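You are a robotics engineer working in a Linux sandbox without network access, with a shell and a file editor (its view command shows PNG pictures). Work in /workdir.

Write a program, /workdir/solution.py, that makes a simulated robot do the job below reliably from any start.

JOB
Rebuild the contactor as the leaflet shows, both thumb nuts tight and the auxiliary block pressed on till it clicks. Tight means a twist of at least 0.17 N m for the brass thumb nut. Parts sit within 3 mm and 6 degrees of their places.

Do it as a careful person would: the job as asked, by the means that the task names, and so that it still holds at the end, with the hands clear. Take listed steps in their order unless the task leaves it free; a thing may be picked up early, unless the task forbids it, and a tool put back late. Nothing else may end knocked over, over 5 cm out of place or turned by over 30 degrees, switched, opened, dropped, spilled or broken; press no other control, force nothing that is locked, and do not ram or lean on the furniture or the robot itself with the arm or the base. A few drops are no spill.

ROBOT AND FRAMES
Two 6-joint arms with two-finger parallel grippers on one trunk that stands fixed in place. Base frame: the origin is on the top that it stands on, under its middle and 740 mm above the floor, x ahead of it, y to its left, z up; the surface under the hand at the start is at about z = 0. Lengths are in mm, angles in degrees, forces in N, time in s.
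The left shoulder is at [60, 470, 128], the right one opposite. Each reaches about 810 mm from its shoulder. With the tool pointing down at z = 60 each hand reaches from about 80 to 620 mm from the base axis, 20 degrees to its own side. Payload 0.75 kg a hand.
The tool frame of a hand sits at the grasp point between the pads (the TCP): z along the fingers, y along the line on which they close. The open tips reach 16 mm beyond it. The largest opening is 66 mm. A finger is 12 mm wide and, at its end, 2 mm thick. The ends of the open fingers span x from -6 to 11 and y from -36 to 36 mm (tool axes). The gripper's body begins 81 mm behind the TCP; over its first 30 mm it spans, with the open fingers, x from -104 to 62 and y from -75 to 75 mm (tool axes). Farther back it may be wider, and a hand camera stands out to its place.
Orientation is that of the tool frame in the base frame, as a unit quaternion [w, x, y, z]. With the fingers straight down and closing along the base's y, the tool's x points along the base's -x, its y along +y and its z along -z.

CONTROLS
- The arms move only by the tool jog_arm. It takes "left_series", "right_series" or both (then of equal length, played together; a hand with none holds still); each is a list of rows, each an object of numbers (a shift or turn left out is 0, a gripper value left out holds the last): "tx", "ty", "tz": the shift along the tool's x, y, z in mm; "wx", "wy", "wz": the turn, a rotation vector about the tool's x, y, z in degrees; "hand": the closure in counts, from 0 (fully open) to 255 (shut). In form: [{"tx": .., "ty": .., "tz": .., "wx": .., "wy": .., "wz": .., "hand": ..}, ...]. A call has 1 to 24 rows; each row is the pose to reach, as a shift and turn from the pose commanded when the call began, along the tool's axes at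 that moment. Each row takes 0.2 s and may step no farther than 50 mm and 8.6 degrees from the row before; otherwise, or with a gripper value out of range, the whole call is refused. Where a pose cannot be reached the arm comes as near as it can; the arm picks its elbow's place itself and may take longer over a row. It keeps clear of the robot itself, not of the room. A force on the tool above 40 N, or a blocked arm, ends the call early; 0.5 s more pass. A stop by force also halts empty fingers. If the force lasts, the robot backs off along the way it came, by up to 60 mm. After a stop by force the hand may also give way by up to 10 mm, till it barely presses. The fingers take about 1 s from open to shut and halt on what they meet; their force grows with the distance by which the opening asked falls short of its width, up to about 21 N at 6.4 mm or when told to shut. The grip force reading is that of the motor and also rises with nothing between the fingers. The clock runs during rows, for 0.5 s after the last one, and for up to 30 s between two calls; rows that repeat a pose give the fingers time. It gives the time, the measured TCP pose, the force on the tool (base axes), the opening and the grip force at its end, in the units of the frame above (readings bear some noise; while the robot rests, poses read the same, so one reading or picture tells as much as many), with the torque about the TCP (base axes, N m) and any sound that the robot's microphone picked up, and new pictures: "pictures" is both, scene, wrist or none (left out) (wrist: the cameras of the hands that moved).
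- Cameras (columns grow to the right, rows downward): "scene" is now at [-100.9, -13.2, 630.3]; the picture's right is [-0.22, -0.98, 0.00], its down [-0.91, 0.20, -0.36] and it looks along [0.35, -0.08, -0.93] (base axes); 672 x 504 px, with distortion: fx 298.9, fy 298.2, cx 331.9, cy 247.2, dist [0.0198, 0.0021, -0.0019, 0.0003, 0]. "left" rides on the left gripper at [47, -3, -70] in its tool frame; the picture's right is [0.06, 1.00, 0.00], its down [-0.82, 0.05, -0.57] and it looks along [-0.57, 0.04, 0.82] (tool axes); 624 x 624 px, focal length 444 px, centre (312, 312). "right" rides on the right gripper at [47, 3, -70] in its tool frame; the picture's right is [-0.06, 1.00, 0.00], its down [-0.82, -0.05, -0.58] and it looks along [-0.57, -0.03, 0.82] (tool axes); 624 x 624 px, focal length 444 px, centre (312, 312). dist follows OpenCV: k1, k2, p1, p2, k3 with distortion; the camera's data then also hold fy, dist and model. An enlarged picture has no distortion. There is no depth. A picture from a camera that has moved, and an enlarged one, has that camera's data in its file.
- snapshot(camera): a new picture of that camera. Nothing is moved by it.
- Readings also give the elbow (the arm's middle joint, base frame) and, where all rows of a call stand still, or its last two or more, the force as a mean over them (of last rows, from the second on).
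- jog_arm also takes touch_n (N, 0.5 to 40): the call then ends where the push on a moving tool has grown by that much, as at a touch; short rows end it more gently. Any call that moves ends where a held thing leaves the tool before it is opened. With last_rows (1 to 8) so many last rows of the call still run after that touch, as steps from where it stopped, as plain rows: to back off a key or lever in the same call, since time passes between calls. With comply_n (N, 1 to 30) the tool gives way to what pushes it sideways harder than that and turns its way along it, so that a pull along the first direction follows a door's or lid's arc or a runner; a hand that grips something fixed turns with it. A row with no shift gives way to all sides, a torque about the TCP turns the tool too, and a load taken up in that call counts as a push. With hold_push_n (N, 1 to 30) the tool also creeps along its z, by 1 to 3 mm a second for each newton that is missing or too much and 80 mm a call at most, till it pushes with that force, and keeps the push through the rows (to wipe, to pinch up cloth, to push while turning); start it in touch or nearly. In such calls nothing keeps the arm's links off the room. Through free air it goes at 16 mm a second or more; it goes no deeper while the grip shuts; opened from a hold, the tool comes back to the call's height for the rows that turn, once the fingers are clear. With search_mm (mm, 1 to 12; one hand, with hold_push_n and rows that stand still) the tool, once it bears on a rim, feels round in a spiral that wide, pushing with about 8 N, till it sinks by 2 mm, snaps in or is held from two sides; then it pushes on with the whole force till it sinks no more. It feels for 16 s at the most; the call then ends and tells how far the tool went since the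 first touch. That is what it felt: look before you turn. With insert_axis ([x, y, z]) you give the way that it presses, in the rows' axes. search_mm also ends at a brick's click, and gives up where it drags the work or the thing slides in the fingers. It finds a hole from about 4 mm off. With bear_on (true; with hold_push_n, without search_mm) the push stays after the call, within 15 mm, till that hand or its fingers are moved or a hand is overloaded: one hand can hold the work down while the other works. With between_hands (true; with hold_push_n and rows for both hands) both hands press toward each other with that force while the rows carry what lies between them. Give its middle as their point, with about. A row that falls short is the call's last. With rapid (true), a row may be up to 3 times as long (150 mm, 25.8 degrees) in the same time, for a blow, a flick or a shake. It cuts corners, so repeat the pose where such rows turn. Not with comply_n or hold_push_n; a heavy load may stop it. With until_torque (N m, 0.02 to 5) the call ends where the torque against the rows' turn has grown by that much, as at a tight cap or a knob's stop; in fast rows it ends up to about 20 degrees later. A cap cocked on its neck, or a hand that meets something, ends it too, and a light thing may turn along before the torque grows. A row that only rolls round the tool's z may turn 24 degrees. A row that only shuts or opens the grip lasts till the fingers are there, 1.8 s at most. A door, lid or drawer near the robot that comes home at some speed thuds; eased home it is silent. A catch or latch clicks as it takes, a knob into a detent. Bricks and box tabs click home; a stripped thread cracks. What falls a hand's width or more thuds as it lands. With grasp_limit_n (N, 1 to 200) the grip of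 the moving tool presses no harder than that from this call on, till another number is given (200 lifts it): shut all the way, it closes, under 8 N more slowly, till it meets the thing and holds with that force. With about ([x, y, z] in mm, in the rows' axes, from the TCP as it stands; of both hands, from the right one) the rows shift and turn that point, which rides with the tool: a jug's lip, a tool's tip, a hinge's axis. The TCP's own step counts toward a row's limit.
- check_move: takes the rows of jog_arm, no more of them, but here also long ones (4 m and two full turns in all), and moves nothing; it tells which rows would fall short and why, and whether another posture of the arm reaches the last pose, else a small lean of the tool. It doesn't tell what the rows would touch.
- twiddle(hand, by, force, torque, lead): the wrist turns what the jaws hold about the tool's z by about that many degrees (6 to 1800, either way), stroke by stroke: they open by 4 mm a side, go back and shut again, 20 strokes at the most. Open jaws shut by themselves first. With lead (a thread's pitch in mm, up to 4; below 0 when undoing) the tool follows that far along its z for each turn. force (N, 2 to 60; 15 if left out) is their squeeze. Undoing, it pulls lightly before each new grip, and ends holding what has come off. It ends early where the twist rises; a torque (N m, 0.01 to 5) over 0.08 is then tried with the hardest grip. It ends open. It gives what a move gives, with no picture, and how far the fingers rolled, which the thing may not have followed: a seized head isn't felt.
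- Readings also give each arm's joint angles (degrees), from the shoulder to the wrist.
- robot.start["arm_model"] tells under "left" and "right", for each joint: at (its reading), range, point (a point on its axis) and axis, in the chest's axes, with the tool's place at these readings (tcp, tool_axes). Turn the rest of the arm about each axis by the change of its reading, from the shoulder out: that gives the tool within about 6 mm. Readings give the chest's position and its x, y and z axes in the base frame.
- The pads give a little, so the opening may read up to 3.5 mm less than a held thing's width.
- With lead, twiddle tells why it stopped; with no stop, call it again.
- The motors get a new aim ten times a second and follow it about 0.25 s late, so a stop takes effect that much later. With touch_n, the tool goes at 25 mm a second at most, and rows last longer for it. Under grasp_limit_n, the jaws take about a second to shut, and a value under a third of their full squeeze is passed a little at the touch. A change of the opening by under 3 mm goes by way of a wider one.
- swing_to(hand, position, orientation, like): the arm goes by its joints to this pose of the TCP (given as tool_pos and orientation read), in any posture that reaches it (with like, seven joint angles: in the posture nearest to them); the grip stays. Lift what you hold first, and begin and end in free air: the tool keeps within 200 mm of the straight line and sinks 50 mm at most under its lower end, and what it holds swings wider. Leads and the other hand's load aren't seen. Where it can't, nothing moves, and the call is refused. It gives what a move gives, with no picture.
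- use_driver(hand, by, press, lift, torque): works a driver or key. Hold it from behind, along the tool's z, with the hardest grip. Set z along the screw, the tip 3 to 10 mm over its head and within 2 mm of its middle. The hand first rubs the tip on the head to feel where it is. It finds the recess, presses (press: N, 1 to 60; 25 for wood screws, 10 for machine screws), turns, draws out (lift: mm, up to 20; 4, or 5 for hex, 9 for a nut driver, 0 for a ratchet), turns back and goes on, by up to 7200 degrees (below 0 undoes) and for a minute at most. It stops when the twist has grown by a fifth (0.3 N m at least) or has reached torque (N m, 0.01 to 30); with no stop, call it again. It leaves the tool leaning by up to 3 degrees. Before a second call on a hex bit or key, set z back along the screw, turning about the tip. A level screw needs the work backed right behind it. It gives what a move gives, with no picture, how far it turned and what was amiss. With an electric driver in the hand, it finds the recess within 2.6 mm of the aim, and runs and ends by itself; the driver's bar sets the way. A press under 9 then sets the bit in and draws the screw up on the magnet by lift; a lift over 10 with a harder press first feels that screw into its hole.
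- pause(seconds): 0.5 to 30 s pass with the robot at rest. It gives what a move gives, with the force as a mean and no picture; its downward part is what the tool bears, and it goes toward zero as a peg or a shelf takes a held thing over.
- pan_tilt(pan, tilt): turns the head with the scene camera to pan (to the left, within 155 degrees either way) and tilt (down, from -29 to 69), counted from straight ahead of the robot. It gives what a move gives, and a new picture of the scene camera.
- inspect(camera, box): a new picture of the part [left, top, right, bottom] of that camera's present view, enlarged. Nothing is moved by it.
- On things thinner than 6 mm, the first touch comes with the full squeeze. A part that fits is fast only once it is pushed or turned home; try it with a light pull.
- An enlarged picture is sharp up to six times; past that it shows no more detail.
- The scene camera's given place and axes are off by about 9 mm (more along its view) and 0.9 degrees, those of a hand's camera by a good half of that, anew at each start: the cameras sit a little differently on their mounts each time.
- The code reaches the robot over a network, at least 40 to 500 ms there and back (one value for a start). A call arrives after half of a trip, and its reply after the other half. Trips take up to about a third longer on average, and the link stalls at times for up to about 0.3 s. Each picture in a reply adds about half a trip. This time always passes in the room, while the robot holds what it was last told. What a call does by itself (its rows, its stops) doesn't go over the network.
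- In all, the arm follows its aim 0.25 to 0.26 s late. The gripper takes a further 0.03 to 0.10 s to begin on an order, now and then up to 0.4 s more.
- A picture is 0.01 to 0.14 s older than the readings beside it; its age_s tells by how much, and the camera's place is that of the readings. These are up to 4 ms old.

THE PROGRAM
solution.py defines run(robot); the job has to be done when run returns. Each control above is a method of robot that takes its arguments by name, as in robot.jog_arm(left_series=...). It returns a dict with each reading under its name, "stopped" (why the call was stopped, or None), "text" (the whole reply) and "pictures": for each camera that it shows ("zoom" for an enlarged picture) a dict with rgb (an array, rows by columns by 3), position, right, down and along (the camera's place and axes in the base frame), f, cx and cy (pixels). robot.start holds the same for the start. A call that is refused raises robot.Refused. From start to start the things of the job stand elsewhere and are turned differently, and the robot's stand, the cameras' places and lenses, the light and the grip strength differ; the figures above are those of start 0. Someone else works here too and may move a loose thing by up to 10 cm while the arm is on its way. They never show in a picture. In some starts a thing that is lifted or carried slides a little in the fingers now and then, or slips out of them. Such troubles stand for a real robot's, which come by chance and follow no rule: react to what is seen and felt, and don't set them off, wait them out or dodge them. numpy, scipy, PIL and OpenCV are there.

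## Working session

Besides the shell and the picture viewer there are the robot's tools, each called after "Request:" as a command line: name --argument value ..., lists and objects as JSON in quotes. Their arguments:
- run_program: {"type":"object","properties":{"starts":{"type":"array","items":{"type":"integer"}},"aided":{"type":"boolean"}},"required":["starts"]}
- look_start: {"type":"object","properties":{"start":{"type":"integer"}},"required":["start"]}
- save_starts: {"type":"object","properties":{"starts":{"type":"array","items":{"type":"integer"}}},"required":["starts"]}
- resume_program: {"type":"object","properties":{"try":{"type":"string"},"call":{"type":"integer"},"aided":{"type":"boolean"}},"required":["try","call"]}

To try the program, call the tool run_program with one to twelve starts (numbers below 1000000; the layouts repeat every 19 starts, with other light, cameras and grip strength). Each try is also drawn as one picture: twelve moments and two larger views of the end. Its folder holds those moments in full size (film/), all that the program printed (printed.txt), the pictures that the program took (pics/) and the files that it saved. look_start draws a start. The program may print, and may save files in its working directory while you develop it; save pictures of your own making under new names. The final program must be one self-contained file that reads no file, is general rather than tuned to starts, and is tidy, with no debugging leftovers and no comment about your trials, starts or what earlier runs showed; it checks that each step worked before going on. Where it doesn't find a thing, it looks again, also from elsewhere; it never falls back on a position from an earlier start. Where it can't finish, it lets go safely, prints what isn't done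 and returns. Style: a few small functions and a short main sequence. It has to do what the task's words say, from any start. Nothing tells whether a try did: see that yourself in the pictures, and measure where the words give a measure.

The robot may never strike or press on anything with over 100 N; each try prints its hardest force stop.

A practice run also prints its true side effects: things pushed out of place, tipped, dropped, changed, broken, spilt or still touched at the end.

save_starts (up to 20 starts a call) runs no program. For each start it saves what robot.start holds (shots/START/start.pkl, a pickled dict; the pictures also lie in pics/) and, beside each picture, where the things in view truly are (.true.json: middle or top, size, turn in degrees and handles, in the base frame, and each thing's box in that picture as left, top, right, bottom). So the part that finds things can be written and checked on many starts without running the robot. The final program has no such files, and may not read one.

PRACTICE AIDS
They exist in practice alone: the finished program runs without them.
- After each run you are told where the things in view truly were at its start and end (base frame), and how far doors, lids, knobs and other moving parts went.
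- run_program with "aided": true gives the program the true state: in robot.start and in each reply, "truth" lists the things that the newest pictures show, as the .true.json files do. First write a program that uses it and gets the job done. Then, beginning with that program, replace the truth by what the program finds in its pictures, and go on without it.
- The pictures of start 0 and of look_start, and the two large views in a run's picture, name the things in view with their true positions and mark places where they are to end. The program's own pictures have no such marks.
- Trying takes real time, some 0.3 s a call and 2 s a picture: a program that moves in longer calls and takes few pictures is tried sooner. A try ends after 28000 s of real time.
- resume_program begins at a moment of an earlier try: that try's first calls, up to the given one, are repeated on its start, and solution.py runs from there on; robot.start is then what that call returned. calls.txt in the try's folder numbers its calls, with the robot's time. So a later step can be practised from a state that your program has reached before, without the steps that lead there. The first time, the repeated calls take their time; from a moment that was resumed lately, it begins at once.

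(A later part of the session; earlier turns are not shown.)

Request:
run_program --starts '[3]'

```text
start 3: the program ran to its end; ended at 4 s after 10 calls; force stops 0; side effects: none; picture: runs/002_start3/film.png
truly, at the start (base frame, mm): contactor base middle [158.0, 60.0, 57.0], turned -75.0 degrees; iron core middle [40.0, 226.0, 28.0], turned -84.0 degrees; yellow coil middle [112.0, 219.0, 21.0], turned -98.0 degrees; red armature middle [188.0, 231.0, 31.0], turned -94.0 degrees; brown contact deck middle [70.0, -180.0, 16.0], turned -90.0 degrees; grey arc hood middle [160.0, -185.0, 25.0], turned -97.0 degrees; copper contact bridge middle [41.0, 322.0, 15.0], turned -85.0 degrees; copper contact bridge middle [113.0, 322.0, 15.0], turned -102.0 degrees; copper contact bridge middle [185.0, 321.0, 15.0], turned -81.0 degrees; brass thumb nut middle [63.0, -282.0, 18.0], turned -93.0 degrees; brass thumb nut middle [125.0, -285.0, 18.0], turned -93.0 degrees; white auxiliary block middle [205.0, -281.0, 27.0], turned -85.0 degrees; magnet board middle [113.0, 274.0, 5.0], turned -90.0 degrees; housing board middle [136.0, -216.0, 9.0], turned -93.0 degrees; contactor leaflet middle [461.0, 98.0, 133.0], turned -95.0 degrees
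truly, at the end (base frame, mm): contactor base middle [158.0, 60.0, 57.0], turned -75.0 degrees; iron core middle [40.0, 226.0, 28.0], turned -84.0 degrees; yellow coil middle [112.0, 219.0, 21.0], turned -98.0 degrees; red armature middle [188.0, 231.0, 31.0], turned -94.0 degrees; brown contact deck middle [70.0, -180.0, 16.0], turned -90.0 degrees; grey arc hood middle [160.0, -185.0, 25.0], turned -97.0 degrees; copper contact bridge middle [41.0, 322.0, 15.0], turned -85.0 degrees; copper contact bridge middle [113.0, 322.0, 15.0], turned -102.0 degrees; copper contact bridge middle [185.0, 321.0, 15.0], turned -81.0 degrees; brass thumb nut middle [63.0, -282.0, 18.0], turned -93.0 degrees; brass thumb nut middle [125.0, -285.0, 18.0], turned -93.0 degrees; white auxiliary block middle [205.0, -281.0, 27.0], turned -85.0 degrees; magnet board middle [113.0, 274.0, 5.0], turned -90.0 degrees; housing board middle [136.0, -216.0, 9.0], turned -93.0 degrees; contactor leaflet middle [461.0, 98.0, 133.0], turned -95.0 degrees
1802, -0.3657]), 'along': array([ 0.3587,  0.0708, -0.9308]), 'f': 1985.0, 'cx': 561.2, 'cy': 1210.5, 'age_s': 0.03, 'rgb': (506, 672, 3)}
{'position': array([-100.3,   11.8,  630.5]), 'right': array([ 0.1936, -0.9811,  0.    ]), 'down': array([-0.9131, -0.1802, -0.3657]), 'along': array([ 0.3587,  0.0708, -0.9308]), 'f': 1986.4, 'cx': 11.8, 'cy': 1150.6, 'age_s': 0.036, 'rgb': (506, 672, 3)}
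{'position': array([-100.3,   11.8,  630.5]), 'right': array([ 0.1936, -0.9811,  0.    ]), 'down': array([-0.9131, -0.1802, -0.3657]), 'along': array([ 0.3587,  0.0708, -0.9308]), 'f': 1980.6, 'cx': 561.4, 'cy': 845.9, 'age_s': 0.044, 'rgb': (506, 672, 3)}
{'position': array([-100.3,   11.8,  630.5]), 'right': array([ 0.1936, -0.9811,  0.    ]), 'down': array([-0.9131, -0.1802, -0.3657]), 'along': array([ 0.3587,  0.0708, -0.9308]), 'f': 1982.0, 'cx': 11.8, 'cy': 846.4, 'age_s': 0.05, 'rgb': (506, 672, 3)}
{'position': array([-100.3,   11.8,  630.5]), 'right': array([ 0.1936, -0.9811,  0.    ]), 'down': array([-0.9131, -0.1802, -0.3657]), 'along': array([ 0.3587,  0.0708, -0.9308]), 'f': 1674.3, 'cx': 320.0, 'cy': 548.3, 'age_s': 0.045, 'rgb': (506, 672, 3)}
{'position': array([-100.3,   11.8,  630.5]), 'right': array([ 0.1936, -0.9811,  0.    ]), 'down': array([-0.9131, -0.1802, -0.3657]), 'along': array([ 0.3587,  0.0708, -0.9308]), 'f': 2417.4, 'cx': 200.7, 'cy': 269.0, 'age_s': 0.041, 'rgb': (506, 672, 3)}
{'position': array([-100.3,   11.8,  630.5]), 'right': array([ 0.1936, -0.9811,  0.    ]), 'down': array([-0.9131, -0.1802, -0.3657]), 'along': array([ 0.3587,  0.0708, -0.9308]), 'f': 2333.3, 'cx': 961.2, 'cy': 340.3, 'age_s': 0.036, 'rgb': (506, 672, 3)}
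{'position': array([-100.3,   11.8,  630.5]), 'right': array([ 0.1936, -0.9811,  0.    ]), 'down': array([-0.9131, -0.1802, -0.3657]), 'along': array([ 0.3587,  0.0708, -0.9308]), 'f': 2333.3, 'cx': 1033.0, 'cy': -92.9, 'age_s': 0.035, 'rgb': (506, 672, 3)}
{'position': array([-100.3,   11.8,  630.5]), 'right': array([ 0.1936, -0.9811,  0.    ]), 'down': array([-0.9131, -0.1802, -0.3657]), 'along': array([ 0.3587,  0.0708, -0.9308]), 'f': 2307.3, 'cx': -449.9, 'cy': 196.7, 'age_s': 0.031, 'rgb': (506, 672, 3)}
{'position': array([-100.3,   11.8,  630.5]), 'right': array([ 0.1936, -0.9811,  0.    ]), 'down': array([-0.9131, -0.1802, -0.3657]), 'along': array([ 0.3587,  0.0708, -0.9308]), 'f': 2187.0, 'cx': -325.1, 'cy': -138.8, 'age_s': 0.049, 'rgb': (506, 672, 3)}
6.76 times; it has an f, cx and cy of its own
```

```bash
cd /workdir; ls runs/002_start3 runs/002_start3/pics; head -3 runs/002_start3/printed.txt; cat runs/002_start3/calls.txt
cat > mont.py <<'EOF'
import sys
from PIL import Image, ImageDraw
def mont(files,out,cols=3,size=None):
    ims=[Image.open(f).convert('RGB') for f in files]
    if size: ims=[i.resize((size,int(size*i.height/i.width)),Image.LANCZOS) for i in ims]
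    w=max(i.width for i in ims);h=max(i.height for i in ims)
    W=Image.new('RGB',(w*cols,h*((len(ims)+cols-1)//cols)))
    for k,im in enumerate(ims):
        ImageDraw.Draw(im).text((3,3),files[k].split('/')[-1],fill=(255,255,0))
        W.paste(im,(w*(k%cols),h*(k//cols)))
    W.save(out)
if __name__=='__main__':
    mont(sys.argv[4:],sys.argv[1],int(sys.argv[2]),int(sys.argv[3]) or None)
EOF
python3 mont.py /tmp/a.png 3 0 $(ls runs/002_start3/pics/*zoom.png | head -6); python3 mont.py /tmp/b.png 2 0 $(ls runs/002_start3/pics/*zoom.png | tail -4)
```

```text
runs/002_start3:
calls.txt
film
film.png
pics
printed.txt
solution.py

runs/002_start3/pics:
000_left.json
000_left.png
000_right.json
000_right.png
000_scene.json
000_scene.png
001_zoom.json
001_zoom.png
002_zoom.json
002_zoom.png
003_zoom.json
003_zoom.png
004_zoom.json
004_zoom.png
005_zoom.json
005_zoom.png
006_zoom.json
006_zoom.png
007_zoom.json
007_zoom.png
008_zoom.json
008_zoom.png
009_zoom.json
009_zoom.png
010_zoom.json
010_zoom.png
/workdir/runs/002_start3 ['.link', 'solution.py', 'printed.txt', 'pics']
['Refused', 'start']
{'position': array([-100.3,   11.8,  630.5]), 'right': array([ 0.1936, -0.9811,  0.    ]), 'down': array([-0.9131, -0.1802, -0.3657]), 'along': array([ 0.3587,  0.0708, -0.9308]), 'f': 1985.0, 'cx': 561.2, 'cy': 1210.5, 'age_s': 0.03, 'rgb': (506, 672, 3)}
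1 0.2 s inspect
2 0.6 s inspect
3 1.0 s inspect
4 1.5 s inspect
5 1.9 s inspect
6 2.3 s inspect
7 2.8 s inspect
8 3.2 s inspect
9 3.6 s inspect
10 4.0 s inspect
```

View /tmp/a.png

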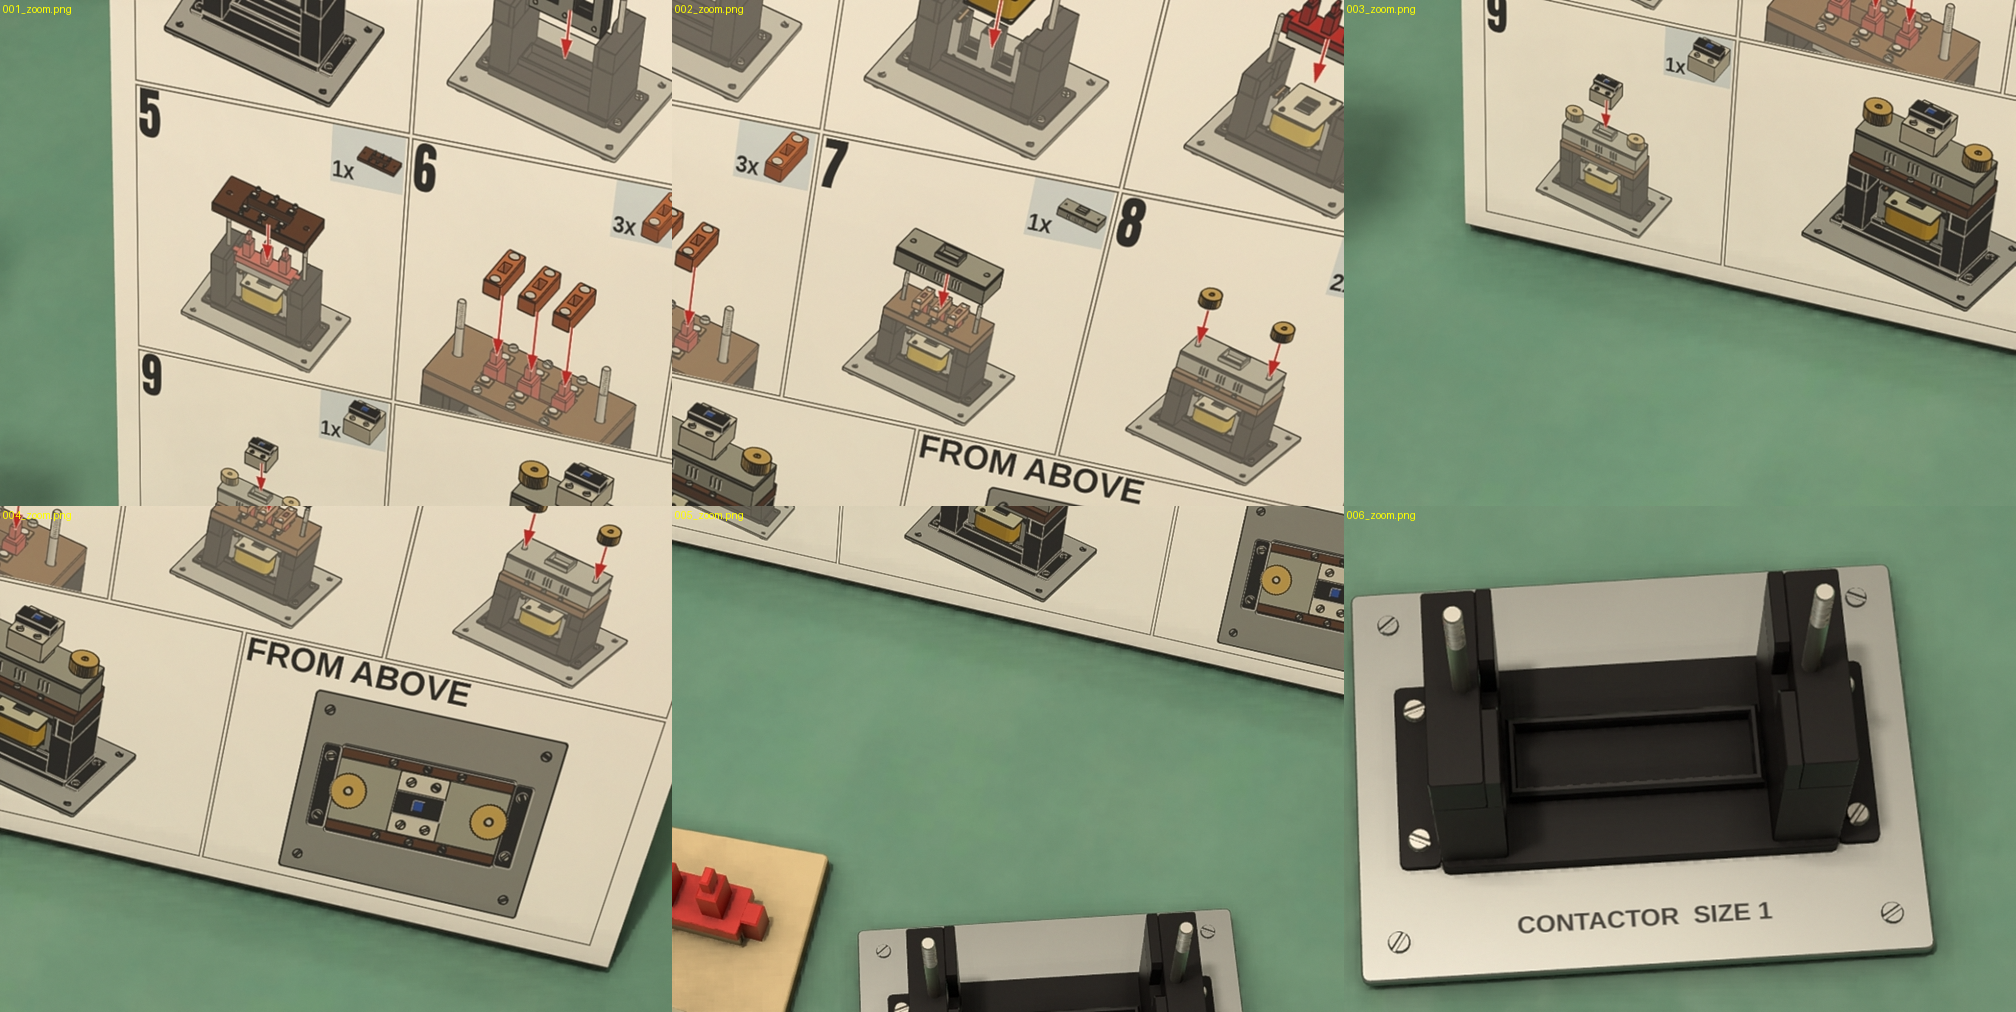

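View /tmp/b.png

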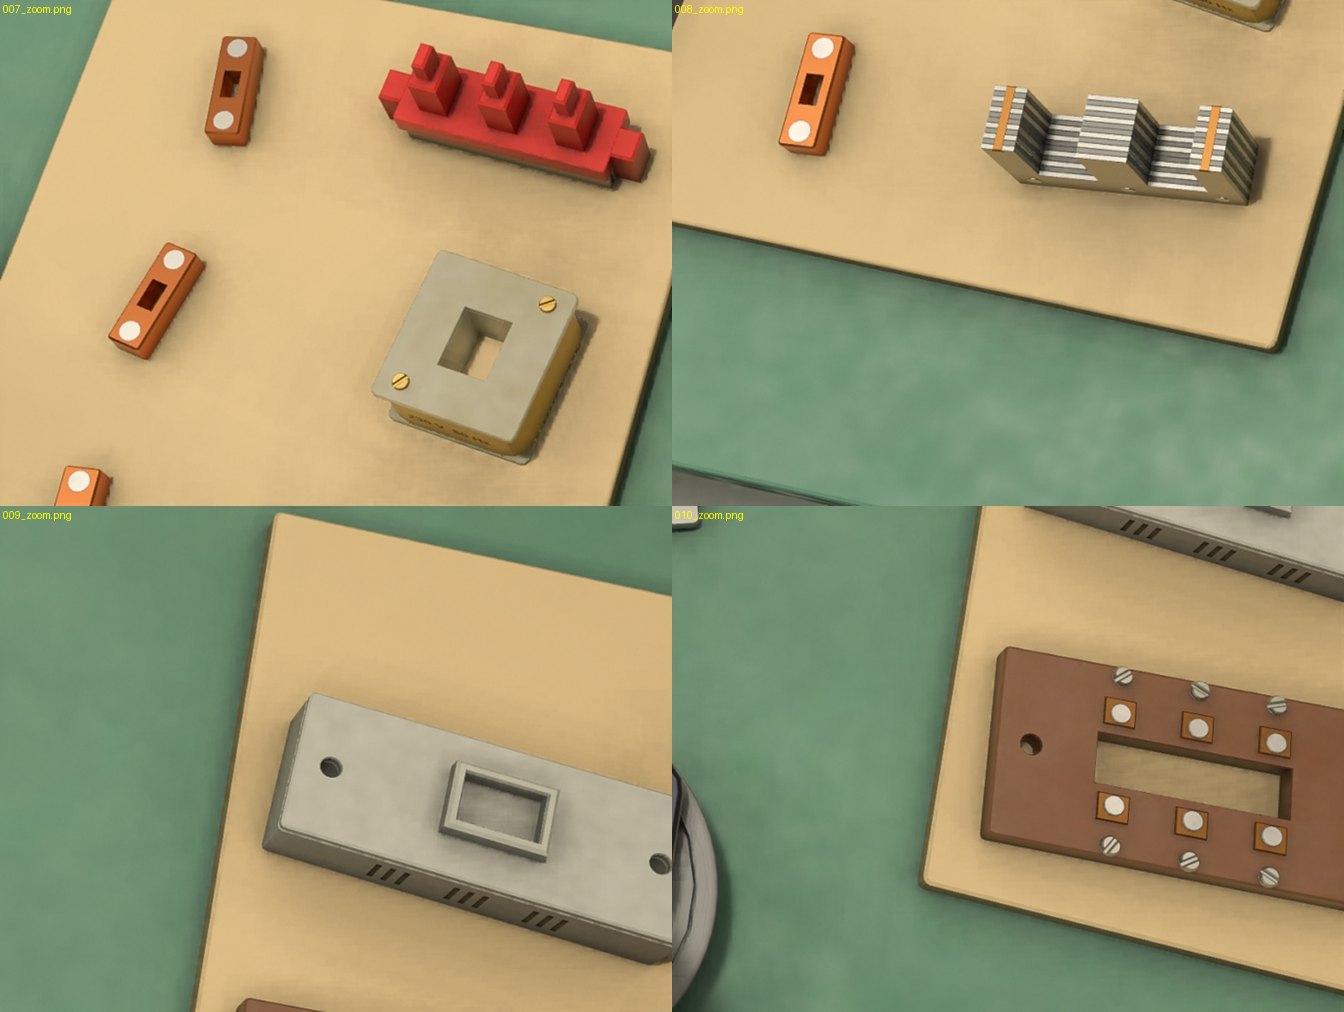

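```bash
cd /workdir; mkdir -p dev; cat > dev/ex.py <<'EOF'
import numpy as np, pickle, time
from scipy.spatial.transform import Rotation as Rot
LOG=[]
def qmat(q): return Rot.from_quat([q[1],q[2],q[3],q[0]]).as_matrix()
def down(yaw):
    c,s=np.cos(np.radians(yaw)),np.sin(np.radians(yaw))
    return np.array([[c,s,0],[s,-c,0],[0,0,-1.]])
class Rig:
    def __init__(s,robot):
        s.r=robot; s.last=robot.start; LOG.append(('start',{},robot.start))
    def call(s,name,**kw):
        r=getattr(s.r,name)(**kw)
        LOG.append((name,kw,r))
        if 'left_tool_pos' in r or 'right_tool_pos' in r: s.last={**s.last,**r}
        return r
    def pose(s,h): return np.array(s.last[h+'_tool_pos'],float),qmat(s.last[h+'_orientation'])
    def rel(s,h,dp,dr=(0,0,0),speed=25,rs=6,hand=None,hold=0,**kw):
        p,R=s.pose(h)
        t=R.T@np.array(dp,float); w=R.T@np.array(dr,float)
        n=int(max(1,np.ceil(np.linalg.norm(t)/speed),np.ceil(np.linalg.norm(w)/rs)))
        assert n+hold<=24
        rows=[]
        for k in list(range(1,n+1))+[n]*hold:
            row=dict(zip(['tx','ty','tz','wx','wy','wz'],[float(x) for x in np.r_[t,w]*k/n]))
            if hand is not None: row['hand']=hand
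            rows.append(row)
        return s.call('jog_arm',**{h+'_series':rows},**kw)
    def goto(s,h,P,Rg,it=1,**kw):
        for i in range(it):
            p,R=s.pose(h)
            r=s.rel(h,np.array(P)-p,Rot.from_matrix(Rg@R.T).as_rotvec(degrees=True),**kw)
            p,R=s.pose(h)
            print(h,'goto',np.round(P,1),'err',np.round(p-P,1),np.round(Rot.from_matrix(R@Rg.T).as_rotvec(degrees=True),1),r[h+'_contact_force'],r['stopped'])
        return r
    def save(s): pickle.dump(LOG,open('log.pkl','wb'))
def truth(r,name): return [t for t in r['truth'] if name in t['name']]
EOF
cat > solution.py <<'EOF'
import sys; sys.path.insert(0,'/workdir/dev')
from ex import *
def run(robot):
    g=Rig(robot)
    print(type(robot.start['truth']), str(robot.start['truth'])[:300])
    try:
        B=np.array([158,60,0.])
        yaw=105
        r=g.goto('left',B+[0,100,250],down(yaw),it=1)
        print(r['text']); print(r.keys())
        g.goto('left',B+[0,0,170],down(yaw),it=3)
        g.call('snapshot',camera='left'); g.call('snapshot',camera='scene')
        for ax in range(3):
            for sg in (1,-1):
                for k in range(6):
                    p0,R0=g.pose('left')
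                    d=np.zeros(3); d[ax]=sg*1.0
                    r=g.rel('left',d)
                    p,R=g.pose('left')
                    print(d,np.round(p-p0,1),np.round(Rot.from_matrix(R@R0.T).as_rotvec(degrees=True),2),r['left_joint angles'],r['left_contact_force'],r['time'])
        g.goto('left',B+[0,0,130],down(yaw),it=2)
        g.call('snapshot',camera='left')
        g.call('inspect',camera='scene',box=[290,200,400,290])
        g.goto('left',[112,230,140],down(90),it=2)
        g.call('snapshot',camera='left')
        g.goto('left',[40,226,70],down(96),it=2)
        g.call('snapshot',camera='left')
        g.goto('left',[112,219,70],down(82),it=2)
        g.call('snapshot',camera='left')
        g.goto('left',[188,231,80],down(86),it=2)
        g.call('snapshot',camera='left')
        g.goto('left',[113,322,70],down(78),it=2)
        g.call('snapshot',camera='left')
        g.goto('left',[200,330,200],down(90),it=1)
        g.goto('right',[200,-250,200],down(-90),it=1)
        for P,y in (([70,-180,80],-90),([160,-185,90],-97),([63,-282,70],-90),([205,-281,80],-85),([205,-281,80],-175)):
            g.goto('right',P,down(y),it=2)
            g.call('snapshot',camera='right')
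    finally:
        g.save()
EOF
```

```text
(no output)
```

Request:
run_program --starts '[3]' --aided true

```text
start 3: the program ran to its end; ended at 89 s after 78 calls; force stops 0; side effects: none; picture: runs/003_start3/film.png
truly, at the start (base frame, mm): contactor base middle [158.0, 60.0, 57.0], turned -75.0 degrees; iron core middle [40.0, 226.0, 28.0], turned -84.0 degrees; yellow coil middle [112.0, 219.0, 21.0], turned -98.0 degrees; red armature middle [188.0, 231.0, 31.0], turned -94.0 degrees; brown contact deck middle [70.0, -180.0, 16.0], turned -90.0 degrees; grey arc hood middle [160.0, -185.0, 25.0], turned -97.0 degrees; copper contact bridge middle [41.0, 322.0, 15.0], turned -85.0 degrees; copper contact bridge middle [113.0, 322.0, 15.0], turned -102.0 degrees; copper contact bridge middle [185.0, 321.0, 15.0], turned -81.0 degrees; brass thumb nut middle [63.0, -282.0, 18.0], turned -93.0 degrees; brass thumb nut middle [125.0, -285.0, 18.0], turned -93.0 degrees; white auxiliary block middle [205.0, -281.0, 27.0], turned -85.0 degrees; magnet board middle [113.0, 274.0, 5.0], turned -90.0 degrees; housing board middle [136.0, -216.0, 9.0], turned -93.0 degrees; contactor leaflet middle [461.0, 98.0, 133.0], turned -95.0 degrees
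truly, at the end (base frame, mm): contactor base middle [158.0, 60.0, 57.0], turned -75.0 degrees; iron core middle [40.0, 226.0, 28.0], turned -84.0 degrees; yellow coil middle [112.0, 219.0, 21.0], turned -98.0 degrees; red armature middle [188.0, 231.0, 31.0], turned -94.0 degrees; brown contact deck middle [70.0, -180.0, 16.0], turned -90.0 degrees; grey arc hood middle [160.0, -185.0, 25.0], turned -97.0 degrees; copper contact bridge middle [41.0, 322.0, 15.0], turned -85.0 degrees; copper contact bridge middle [113.0, 322.0, 15.0], turned -102.0 degrees; copper contact bridge middle [185.0, 321.0, 15.0], turned -81.0 degrees; brass thumb nut middle [63.0, -282.0, 18.0], turned -93.0 degrees; brass thumb nut middle [125.0, -285.0, 18.0], turned -93.0 degrees; white auxiliary block middle [205.0, -281.0, 27.0], turned -85.0 degrees; housing board middle [136.0, -216.0, 9.0], turned -93.0 degrees; magnet board middle [113.0, 274.0, 5.0], turned -90.0 degrees; contactor leaflet middle [461.0, 98.0, 133.0], turned -95.0 degrees
] 40.1
[ 0.  0. -1.] [ 0.1 -0.5  0. ] [-0.16 -0.02  0.  ] [76.6, 12.4, 0.0, 84.2, 0.3, 83.5, 1.5] [0.3, 2.8, 0.3] 41.1
[ 0.  0. -1.] [-0.3 -0.1 -0.2] [0. 0. 0.] [76.6, 12.4, 0.0, 84.2, 0.3, 83.4, 1.5] [-0.3, 0.5, 0.0] 42.1
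[ 0.  0. -1.] [ 0.1 -0.5 -0.1] [-0.23 -0.11  0.  ] [76.6, 12.4, 0.0, 84.2, 0.3, 83.2, 1.5] [0.0, -0.9, 0.9] 43.1
[ 0.  0. -1.] [ 0.1 -0.4 -0.1] [-0.09  0.07  0.  ] [76.6, 12.4, 0.0, 84.3, 0.3, 83.0, 1.5] [-0.3, -0.9, 2.4] 44.0
left goto [158.  60. 130.] err [ 0.2 -0.1  1.4] [-0.1 -0.2 -0. ] [0.7, -0.3, 1.8] None
left goto [158.  60. 130.] err [0.1 0.1 0. ] [-0.1 -0.2 -0. ] [0.4, -0.3, 1.5] None
left goto [112 230 140] err [ 0.6 -1.4 -2.4] [0.4 0.4 0.9] [1.5, -2.9, 1.2] None
left goto [112 230 140] err [-1.4  1.4 -0.6] [-0.  -0.2 -0.2] [1.3, -2.3, 0.3] None
left goto [ 40 226  70] err [-0.9 -1.6  4.8] [-0.5 -0.3 -0.8] [0.7, -0.8, 2.1] None
left goto [ 40 226  70] err [-1.1 -0.3 -0.9] [-0.3  0.1 -0.1] [-0.3, -0.1, 1.8] None
left goto [112 219  70] err [-1.6  5.3 -3.4] [1.  0.3 0.6] [-0.8, 3.1, -0.6] None
left goto [112 219  70] err [ 0.2  1.1 -1.4] [ 0.3  0.3 -0.3] [-1.6, 2.8, -1.1] None
left goto [188 231  80] err [-0.3 -0.3  1. ] [-0.6 -0.1 -0.2] [-1.2, 3.6, -0.5] None
left goto [188 231  80] err [ 0.7  0.6 -0.2] [-0.  -0.2 -0.2] [-1.9, 3.3, -0.9] None
left goto [113 322  70] err [ 3.  -6.   0.9] [-0.4 -0.3  0.6] [1.8, -2.4, 0.2] None
left goto [113 322  70] err [-0.7 -0.3  0.4] [ 0.1 -0.1  0.1] [1.4, -2.0, 0.3] None
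left goto [200 330 200] err [-3.9  3.  -4. ] [ 0.1  0.6 -0.5] [-2.1, 0.2, -2.3] None
right goto [ 200 -250  200] err [-1.9 -4.9 -4.5] [-1.1 -0.5 -0.4] [-2.3, -1.8, -1.3] None
right goto [  70 -180   80] err [3.7 5.8 3.5] [ 0.4 -0.7  0.3] [0.4, 1.5, 2.5] None
right goto [  70 -180   80] err [ 0.8 -0.5 -3.1] [-0.4 -0.1  0.3] [0.3, 3.5, -0.2] None
right goto [ 160 -185   90] err [-3.7 -5.3 -0.6] [0.  0.6 0. ] [-1.9, -3.3, -1.1] None
right goto [ 160 -185   90] err [0.  0.5 0.5] [0.2 0.2 0.1] [-1.8, -3.3, -0.7] None
right goto [  63 -282   70] err [3.8 4.8 1. ] [ 0.1 -0.6 -0.3] [0.8, 2.4, 0.0] None
right goto [  63 -282   70] err [-0.8 -0.5  0. ] [ 0.2 -0.1 -0.2] [-0.3, 2.5, -1.0] None
right goto [ 205 -281   80] err [-5.4 -4.2 -3.9] [-0.4  0.6 -0.2] [-2.9, -1.6, -0.5] None
right goto [ 205 -281   80] err [-0.2  1.3  0.5] [0.2 0.1 0.3] [-2.0, -1.6, -1.0] None
right goto [ 205 -281   80] err [2.  0.2 0.6] [-0.3 -0.4  0.2] [-0.7, -0.6, -0.7] None
right goto [ 205 -281   80] err [0.4 1.7 0.6] [ 0.1  0.2 -0.1] [0.2, 1.2, -0.2] None
```

```bash
cd /workdir; head -75 runs/003_start3/printed.txt | cut -c1-200; ls runs/003_start3/pics/*.png;  python3 mont.py /tmp/a.png 3 0 $(ls runs/003_start3/pics/*.png | grep -v 000_ | head -9); python3 mont.py /tmp/b.png 3 0 $(ls runs/003_start3/pics/*.png | tail -5)
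```

```text
<class 'list'> [{'name': 'contactor base', 'centre': [158.0, 60.0, 57.0], 'size': [160.0, 120.0, 113.0], 'yaw': -75.0, 'tilt': 0, 'foot_top_z': [0.0, 113.0]}, {'name': 'iron core', 'centre': [40.0, 22
left goto [158. 160. 250.] err [ 1.1  5.2 -4.6] [ 1.  -0.4  0.5] [-1.1, 3.9, -2.5] None
time: 3.3
left_tool_pos: [159.1, 165.2, 245.4]
left_orientation: [-0.003, 0.605, 0.796, 0.009]
left_contact_force: [-1.1, 3.9, -2.5]
left_moment: [0.03, -0.01, 0.08]
left_width: 65.9
left_finger_force: 0.0
left_joint angles: [72.4, -6.8, 0.0, 94.5, -0.7, 93.2, -2.1]
left_elbow: [68.8, 446.0, 433.6]
right_tool_pos: [394.6, -469.9, 202.2]
right_orientation: [-0.01, 0.003, 1.0, 0.0]
right_contact_force: [-1.2, 0.4, -0.5]
right_moment: [-0.03, -0.06, -0.01]
right_width: 65.9
right_finger_force: 0.0
right_joint angles: [0.1, -3.7, 0.0, 99.3, 0.0, 85.5, 0.3]
right_elbow: [100.6, -469.9, 432.9]
left joints allow a turn about the tool's z of: [170.0, -170.0]
chest position: [0.1, 0.1, 128.0]
chest axes: [[1.0, 0.0, 0.0], [0.0, 1.0, 0.0], [0.0, 0.0, 1.0]]
head pan, tilt: [11.2, 68.6]
dict_keys(['stopped', 'text', 'time', 'left_tool_pos', 'left_orientation', 'left_contact_force', 'left_moment', 'left_width', 'left_finger_force', 'left_joint angles', 'left_elbow', 'right_tool_pos', 
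left goto [158.  60. 170.] err [ 1.3 -1.1  1.5] [ 0.3 -0.1 -0.5] [-0.5, 4.7, -1.7] None
left goto [158.  60. 170.] err [ 0.3 -4.6  0.8] [-0.5 -0.3 -0. ] [1.3, -2.4, 1.6] None
left goto [158.  60. 170.] err [-2.  -1.7 -2.8] [0.2 0.3 0.1] [1.4, -3.6, 0.2] None
[1. 0. 0.] [-0.1  0.3 -0.1] [ 0.16  0.02 -0.  ] [76.7, 13.2, 0.0, 84.5, 0.3, 82.8, 1.7] [0.5, -3.7, 1.4] 9.1
[1. 0. 0.] [0. 0. 0.] [-0.    0.   -0.16] [76.7, 13.2, 0.0, 84.5, 0.3, 82.8, 1.7] [0.6, -2.3, -0.2] 10.1
[1. 0. 0.] [0.2 0.1 0. ] [-0.    0.   -0.09] [76.7, 13.2, 0.0, 84.5, 0.3, 82.8, 1.6] [-0.4, -2.1, 0.0] 11.0
[1. 0. 0.] [ 1.2  0.6 -0.1] [ 0.   -0.    0.09] [76.5, 13.2, 0.0, 84.5, 0.3, 82.8, 1.4] [0.4, -0.5, -0.3] 12.1
[1. 0. 0.] [1.5 0.4 0.1] [0.07 0.09 0.  ] [76.4, 13.2, 0.0, 84.5, 0.3, 82.9, 1.3] [-0.9, 1.2, -1.0] 13.0
[1. 0. 0.] [0.8 0.5 0.4] [0. 0. 0.] [76.2, 13.2, 0.0, 84.4, 0.3, 83.0, 1.1] [-1.0, 3.1, -1.3] 14.1
[-1.  0.  0.] [0.1 0.  0.1] [0. 0. 0.] [76.2, 13.2, 0.0, 84.4, 0.3, 83.0, 1.1] [-0.2, 2.1, -1.2] 15.0
[-1.  0.  0.] [0.  0.  0.1] [0. 0. 0.] [76.2, 13.2, 0.0, 84.4, 0.3, 83.0, 1.1] [0.5, -0.8, 0.0] 16.0
[-1.  0.  0.] [0. 0. 0.] [0. 0. 0.] [76.2, 13.1, 0.0, 84.4, 0.3, 83.0, 1.1] [0.1, -0.1, -1.0] 17.1
[-1.  0.  0.] [0.  0.  0.1] [0. 0. 0.] [76.2, 13.1, 0.0, 84.4, 0.3, 83.0, 1.1] [-0.2, -1.2, -0.4] 18.1
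[-1.  0.  0.] [-0.5 -0.1  0. ] [ 0.   -0.    0.16] [76.3, 13.1, 0.0, 84.4, 0.3, 83.0, 1.3] [0.4, -0.2, -0.5] 19.0
[-1.  0.  0.] [-1.2 -0.5 -0.3] [0. 0. 0.] [76.5, 13.1, 0.0, 84.4, 0.3, 83.0, 1.4] [1.1, -2.6, 0.8] 20.0
[0. 1. 0.] [-0.2 -0.4  0. ] [-0.16 -0.02  0.  ] [76.5, 13.1, 0.0, 84.4, 0.3, 82.8, 1.5] [1.6, -3.9, 1.4] 21.1
[0. 1. 0.] [-0.4  0.6 -0.9] [ 0.16  0.02 -0.16] [76.5, 13.1, 0.0, 84.6, 0.3, 82.8, 1.5] [1.3, -4.7, 0.5] 22.1
[0. 1. 0.] [-0.3  1.2 -1.1] [ 0.23  0.11 -0.  ] [76.5, 13.1, 0.0, 84.9, 0.3, 82.8, 1.5] [1.2, -4.8, 0.3] 23.0
[0. 1. 0.] [-0.2  1.3 -0.6] [0. 0. 0.] [76.5, 12.9, 0.0, 85.2, 0.3, 82.7, 1.5] [0.9, -5.5, 0.6] 24.0
[0. 1. 0.] [-0.4  1.3 -0.4] [0. 0. 0.] [76.5, 12.7, 0.0, 85.7, 0.3, 82.5, 1.5] [1.3, -5.5, 1.5] 25.0
[0. 1. 0.] [-0.3  1.2  0.5] [0. 0. 0.] [76.5, 12.4, 0.0, 86.0, 0.3, 82.4, 1.5] [1.1, -5.4, 1.0] 26.1
[ 0. -1.  0.] [-0.1  0.2  0. ] [0. 0. 0.] [76.5, 12.4, 0.0, 86.0, 0.3, 82.5, 1.5] [0.1, -2.7, -1.0] 27.0
[ 0. -1.  0.] [0.  0.  0.1] [0. 0. 0.] [76.5, 12.4, 0.0, 86.0, 0.3, 82.5, 1.5] [0.9, -1.5, 0.5] 28.0
[ 0. -1.  0.] [-0.1  0.   0.2] [0. 0. 0.] [76.5, 12.3, 0.0, 86.0, 0.3, 82.5, 1.5] [0.2, 0.0, -1.9] 29.0
[ 0. -1.  0.] [ 0.1 -0.1  0. ] [0. 0. 0.] [76.5, 12.3, 0.0, 85.9, 0.3, 82.6, 1.5] [-0.1, 3.0, -2.2] 30.0
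[ 0. -1.  0.] [ 0.1 -0.7  2.2] [-0.16 -0.02  0.  ] [76.5, 12.3, 0.0, 85.6, 0.3, 82.7, 1.5] [-0.4, 4.2, -1.6] 31.0
[ 0. -1.  0.] [ 0.3 -0.9  0.9] [-0.07 -0.09 -0.  ] [76.5, 12.3, 0.0, 85.4, 0.3, 82.8, 1.5] [-1.0, 5.0, -2.0] 32.0
[0. 0. 1.] [-0.1 -0.7  1.8] [-0.16 -0.02  0.  ] [76.5, 12.4, 0.0, 85.0, 0.3, 83.0, 1.5] [-0.3, 4.1, -1.7] 33.0
[0. 0. 1.] [-0.1  0.   0.4] [0. 0. 0.] [76.5, 12.4, 0.0, 84.9, 0.3, 83.1, 1.5] [-0.1, 4.2, -1.3] 34.0
[0. 0. 1.] [0.  0.1 0.1] [0. 0. 0.] [76.6, 12.4, 0.0, 84.9, 0.3, 83.2, 1.5] [-0.5, 4.4, -1.6] 35.2
[0. 0. 1.] [-0.1 -0.2  0.9] [0. 0. 0.] [76.6, 12.4, 0.0, 84.7, 0.3, 83.4, 1.5] [-0.5, 2.9, -1.6] 36.1
[0. 0. 1.] [ 0.  -0.3  1.2] [0. 0. 0.] [76.6, 12.4, 0.0, 84.5, 0.3, 83.6, 1.5] [-0.9, 4.2, -0.9] 37.1
[0. 0. 1.] [0.1 0.  0.7] [0. 0. 0.] [76.6, 12.4, 0.0, 84.3, 0.3, 83.8, 1.5] [-0.6, 3.9, -1.7] 38.1
[ 0.  0. -1.] [ 0.  -0.1  0.2] [0. 0. 0.] [76.6, 12.4, 0.0, 84.2, 0.3, 83.8, 1.5] [-0.7, 3.5, -0.5] 39.1
[ 0.  0. -1.] [ 0.4 -0.9  0.1] [-0.16 -0.02  0.  ] [76.6, 12.4, 0.0, 84.2, 0.3, 83.6, 1.5] [0.3, 1.0, 0.7] 40.1
[ 0.  0. -1.] [ 0.1 -0.5  0. ] [-0.16 -0.02  0.  ] [76.6, 12.4, 0.0, 84.2, 0.3, 83.5, 1.5] [0.3, 2.8, 0.3] 41.1
[ 0.  0. -1.] [-0.3 -0.1 -0.2] [0. 0. 0.] [76.6, 12.4, 0.0, 84.2, 0.3, 83.4, 1.5] [-0.3, 0.5, 0.0] 42.1
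[ 0.  0. -1.] [ 0.1 -0.5 -0.1] [-0.23 -0.11  0.  ] [76.6, 12.4, 0.0, 84.2, 0.3, 83.2, 1.5] [0.0, -0.9, 0.9] 43.1
[ 0.  0. -1.] [ 0.1 -0.4 -0.1] [-0.09  0.07  0.  ] [76.6, 12.4, 0.0, 84.3, 0.3, 83.0, 1.5] [-0.3, -0.9, 2.4] 44.0
left goto [158.  60. 130.] err [ 0.2 -0.1  1.4] [-0.1 -0.2 -0. ] [0.7, -0.3, 1.8] None
left goto [158.  60. 130.] err [0.1 0.1 0. ] [-0.1 -0.2 -0. ] [0.4, -0.3, 1.5] None
left goto [112 230 140] err [ 0.6 -1.4 -2.4] [0.4 0.4 0.9] [1.5, -2.9, 1.2] None
left goto [112 230 140] err [-1.4  1.4 -0.6] [-0.  -0.2 -0.2] [1.3, -2.3, 0.3] None
left goto [ 40 226  70] err [-0.9 -1.6  4.8] [-0.5 -0.3 -0.8] [0.7, -0.8, 2.1] None
left goto [ 40 226  70] err [-1.1 -0.3 -0.9] [-0.3  0.1 -0.1] [-0.3, -0.1, 1.8] None
left goto [112 219  70] err [-1.6  5.3 -3.4] [1.  0.3 0.6] [-0.8, 3.1, -0.6] None
left goto [112 219  70] err [ 0.2  1.1 -1.4] [ 0.3  0.3 -0.3] [-1.6, 2.8, -1.1] None
left goto [188 231  80] err [-0.3 -0.3  1. ] [-0.6 -0.1 -0.2] [-1.2, 3.6, -0.5] None
left goto [188 231  80] err [ 0.7  0.6 -0.2] [-0.  -0.2 -0.2] [-1.9, 3.3, -0.9] None
left goto [113 322  70] err [ 3.  -6.   0.9] [-0.4 -0.3  0.6] [1.8, -2.4, 0.2] None
left goto [113 322  70] err [-0.7 -0.3  0.4] [ 0.1 -0.1  0.1] [1.4, -2.0, 0.3] None
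runs/003_start3/pics/000_left.png
runs/003_start3/pics/000_right.png
runs/003_start3/pics/000_scene.png
runs/003_start3/pics/006_left.png
runs/003_start3/pics/007_scene.png
runs/003_start3/pics/052_left.png
runs/003_start3/pics/053_zoom.png
runs/003_start3/pics/057_left.png
runs/003_start3/pics/060_left.png
runs/003_start3/pics/064_left.png
runs/003_start3/pics/067_left.png
runs/003_start3/pics/071_left.png
runs/003_start3/pics/077_right.png
runs/003_start3/pics/081_right.png
runs/003_start3/pics/084_right.png
runs/003_start3/pics/088_right.png
runs/003_start3/pics/092_right.png
```

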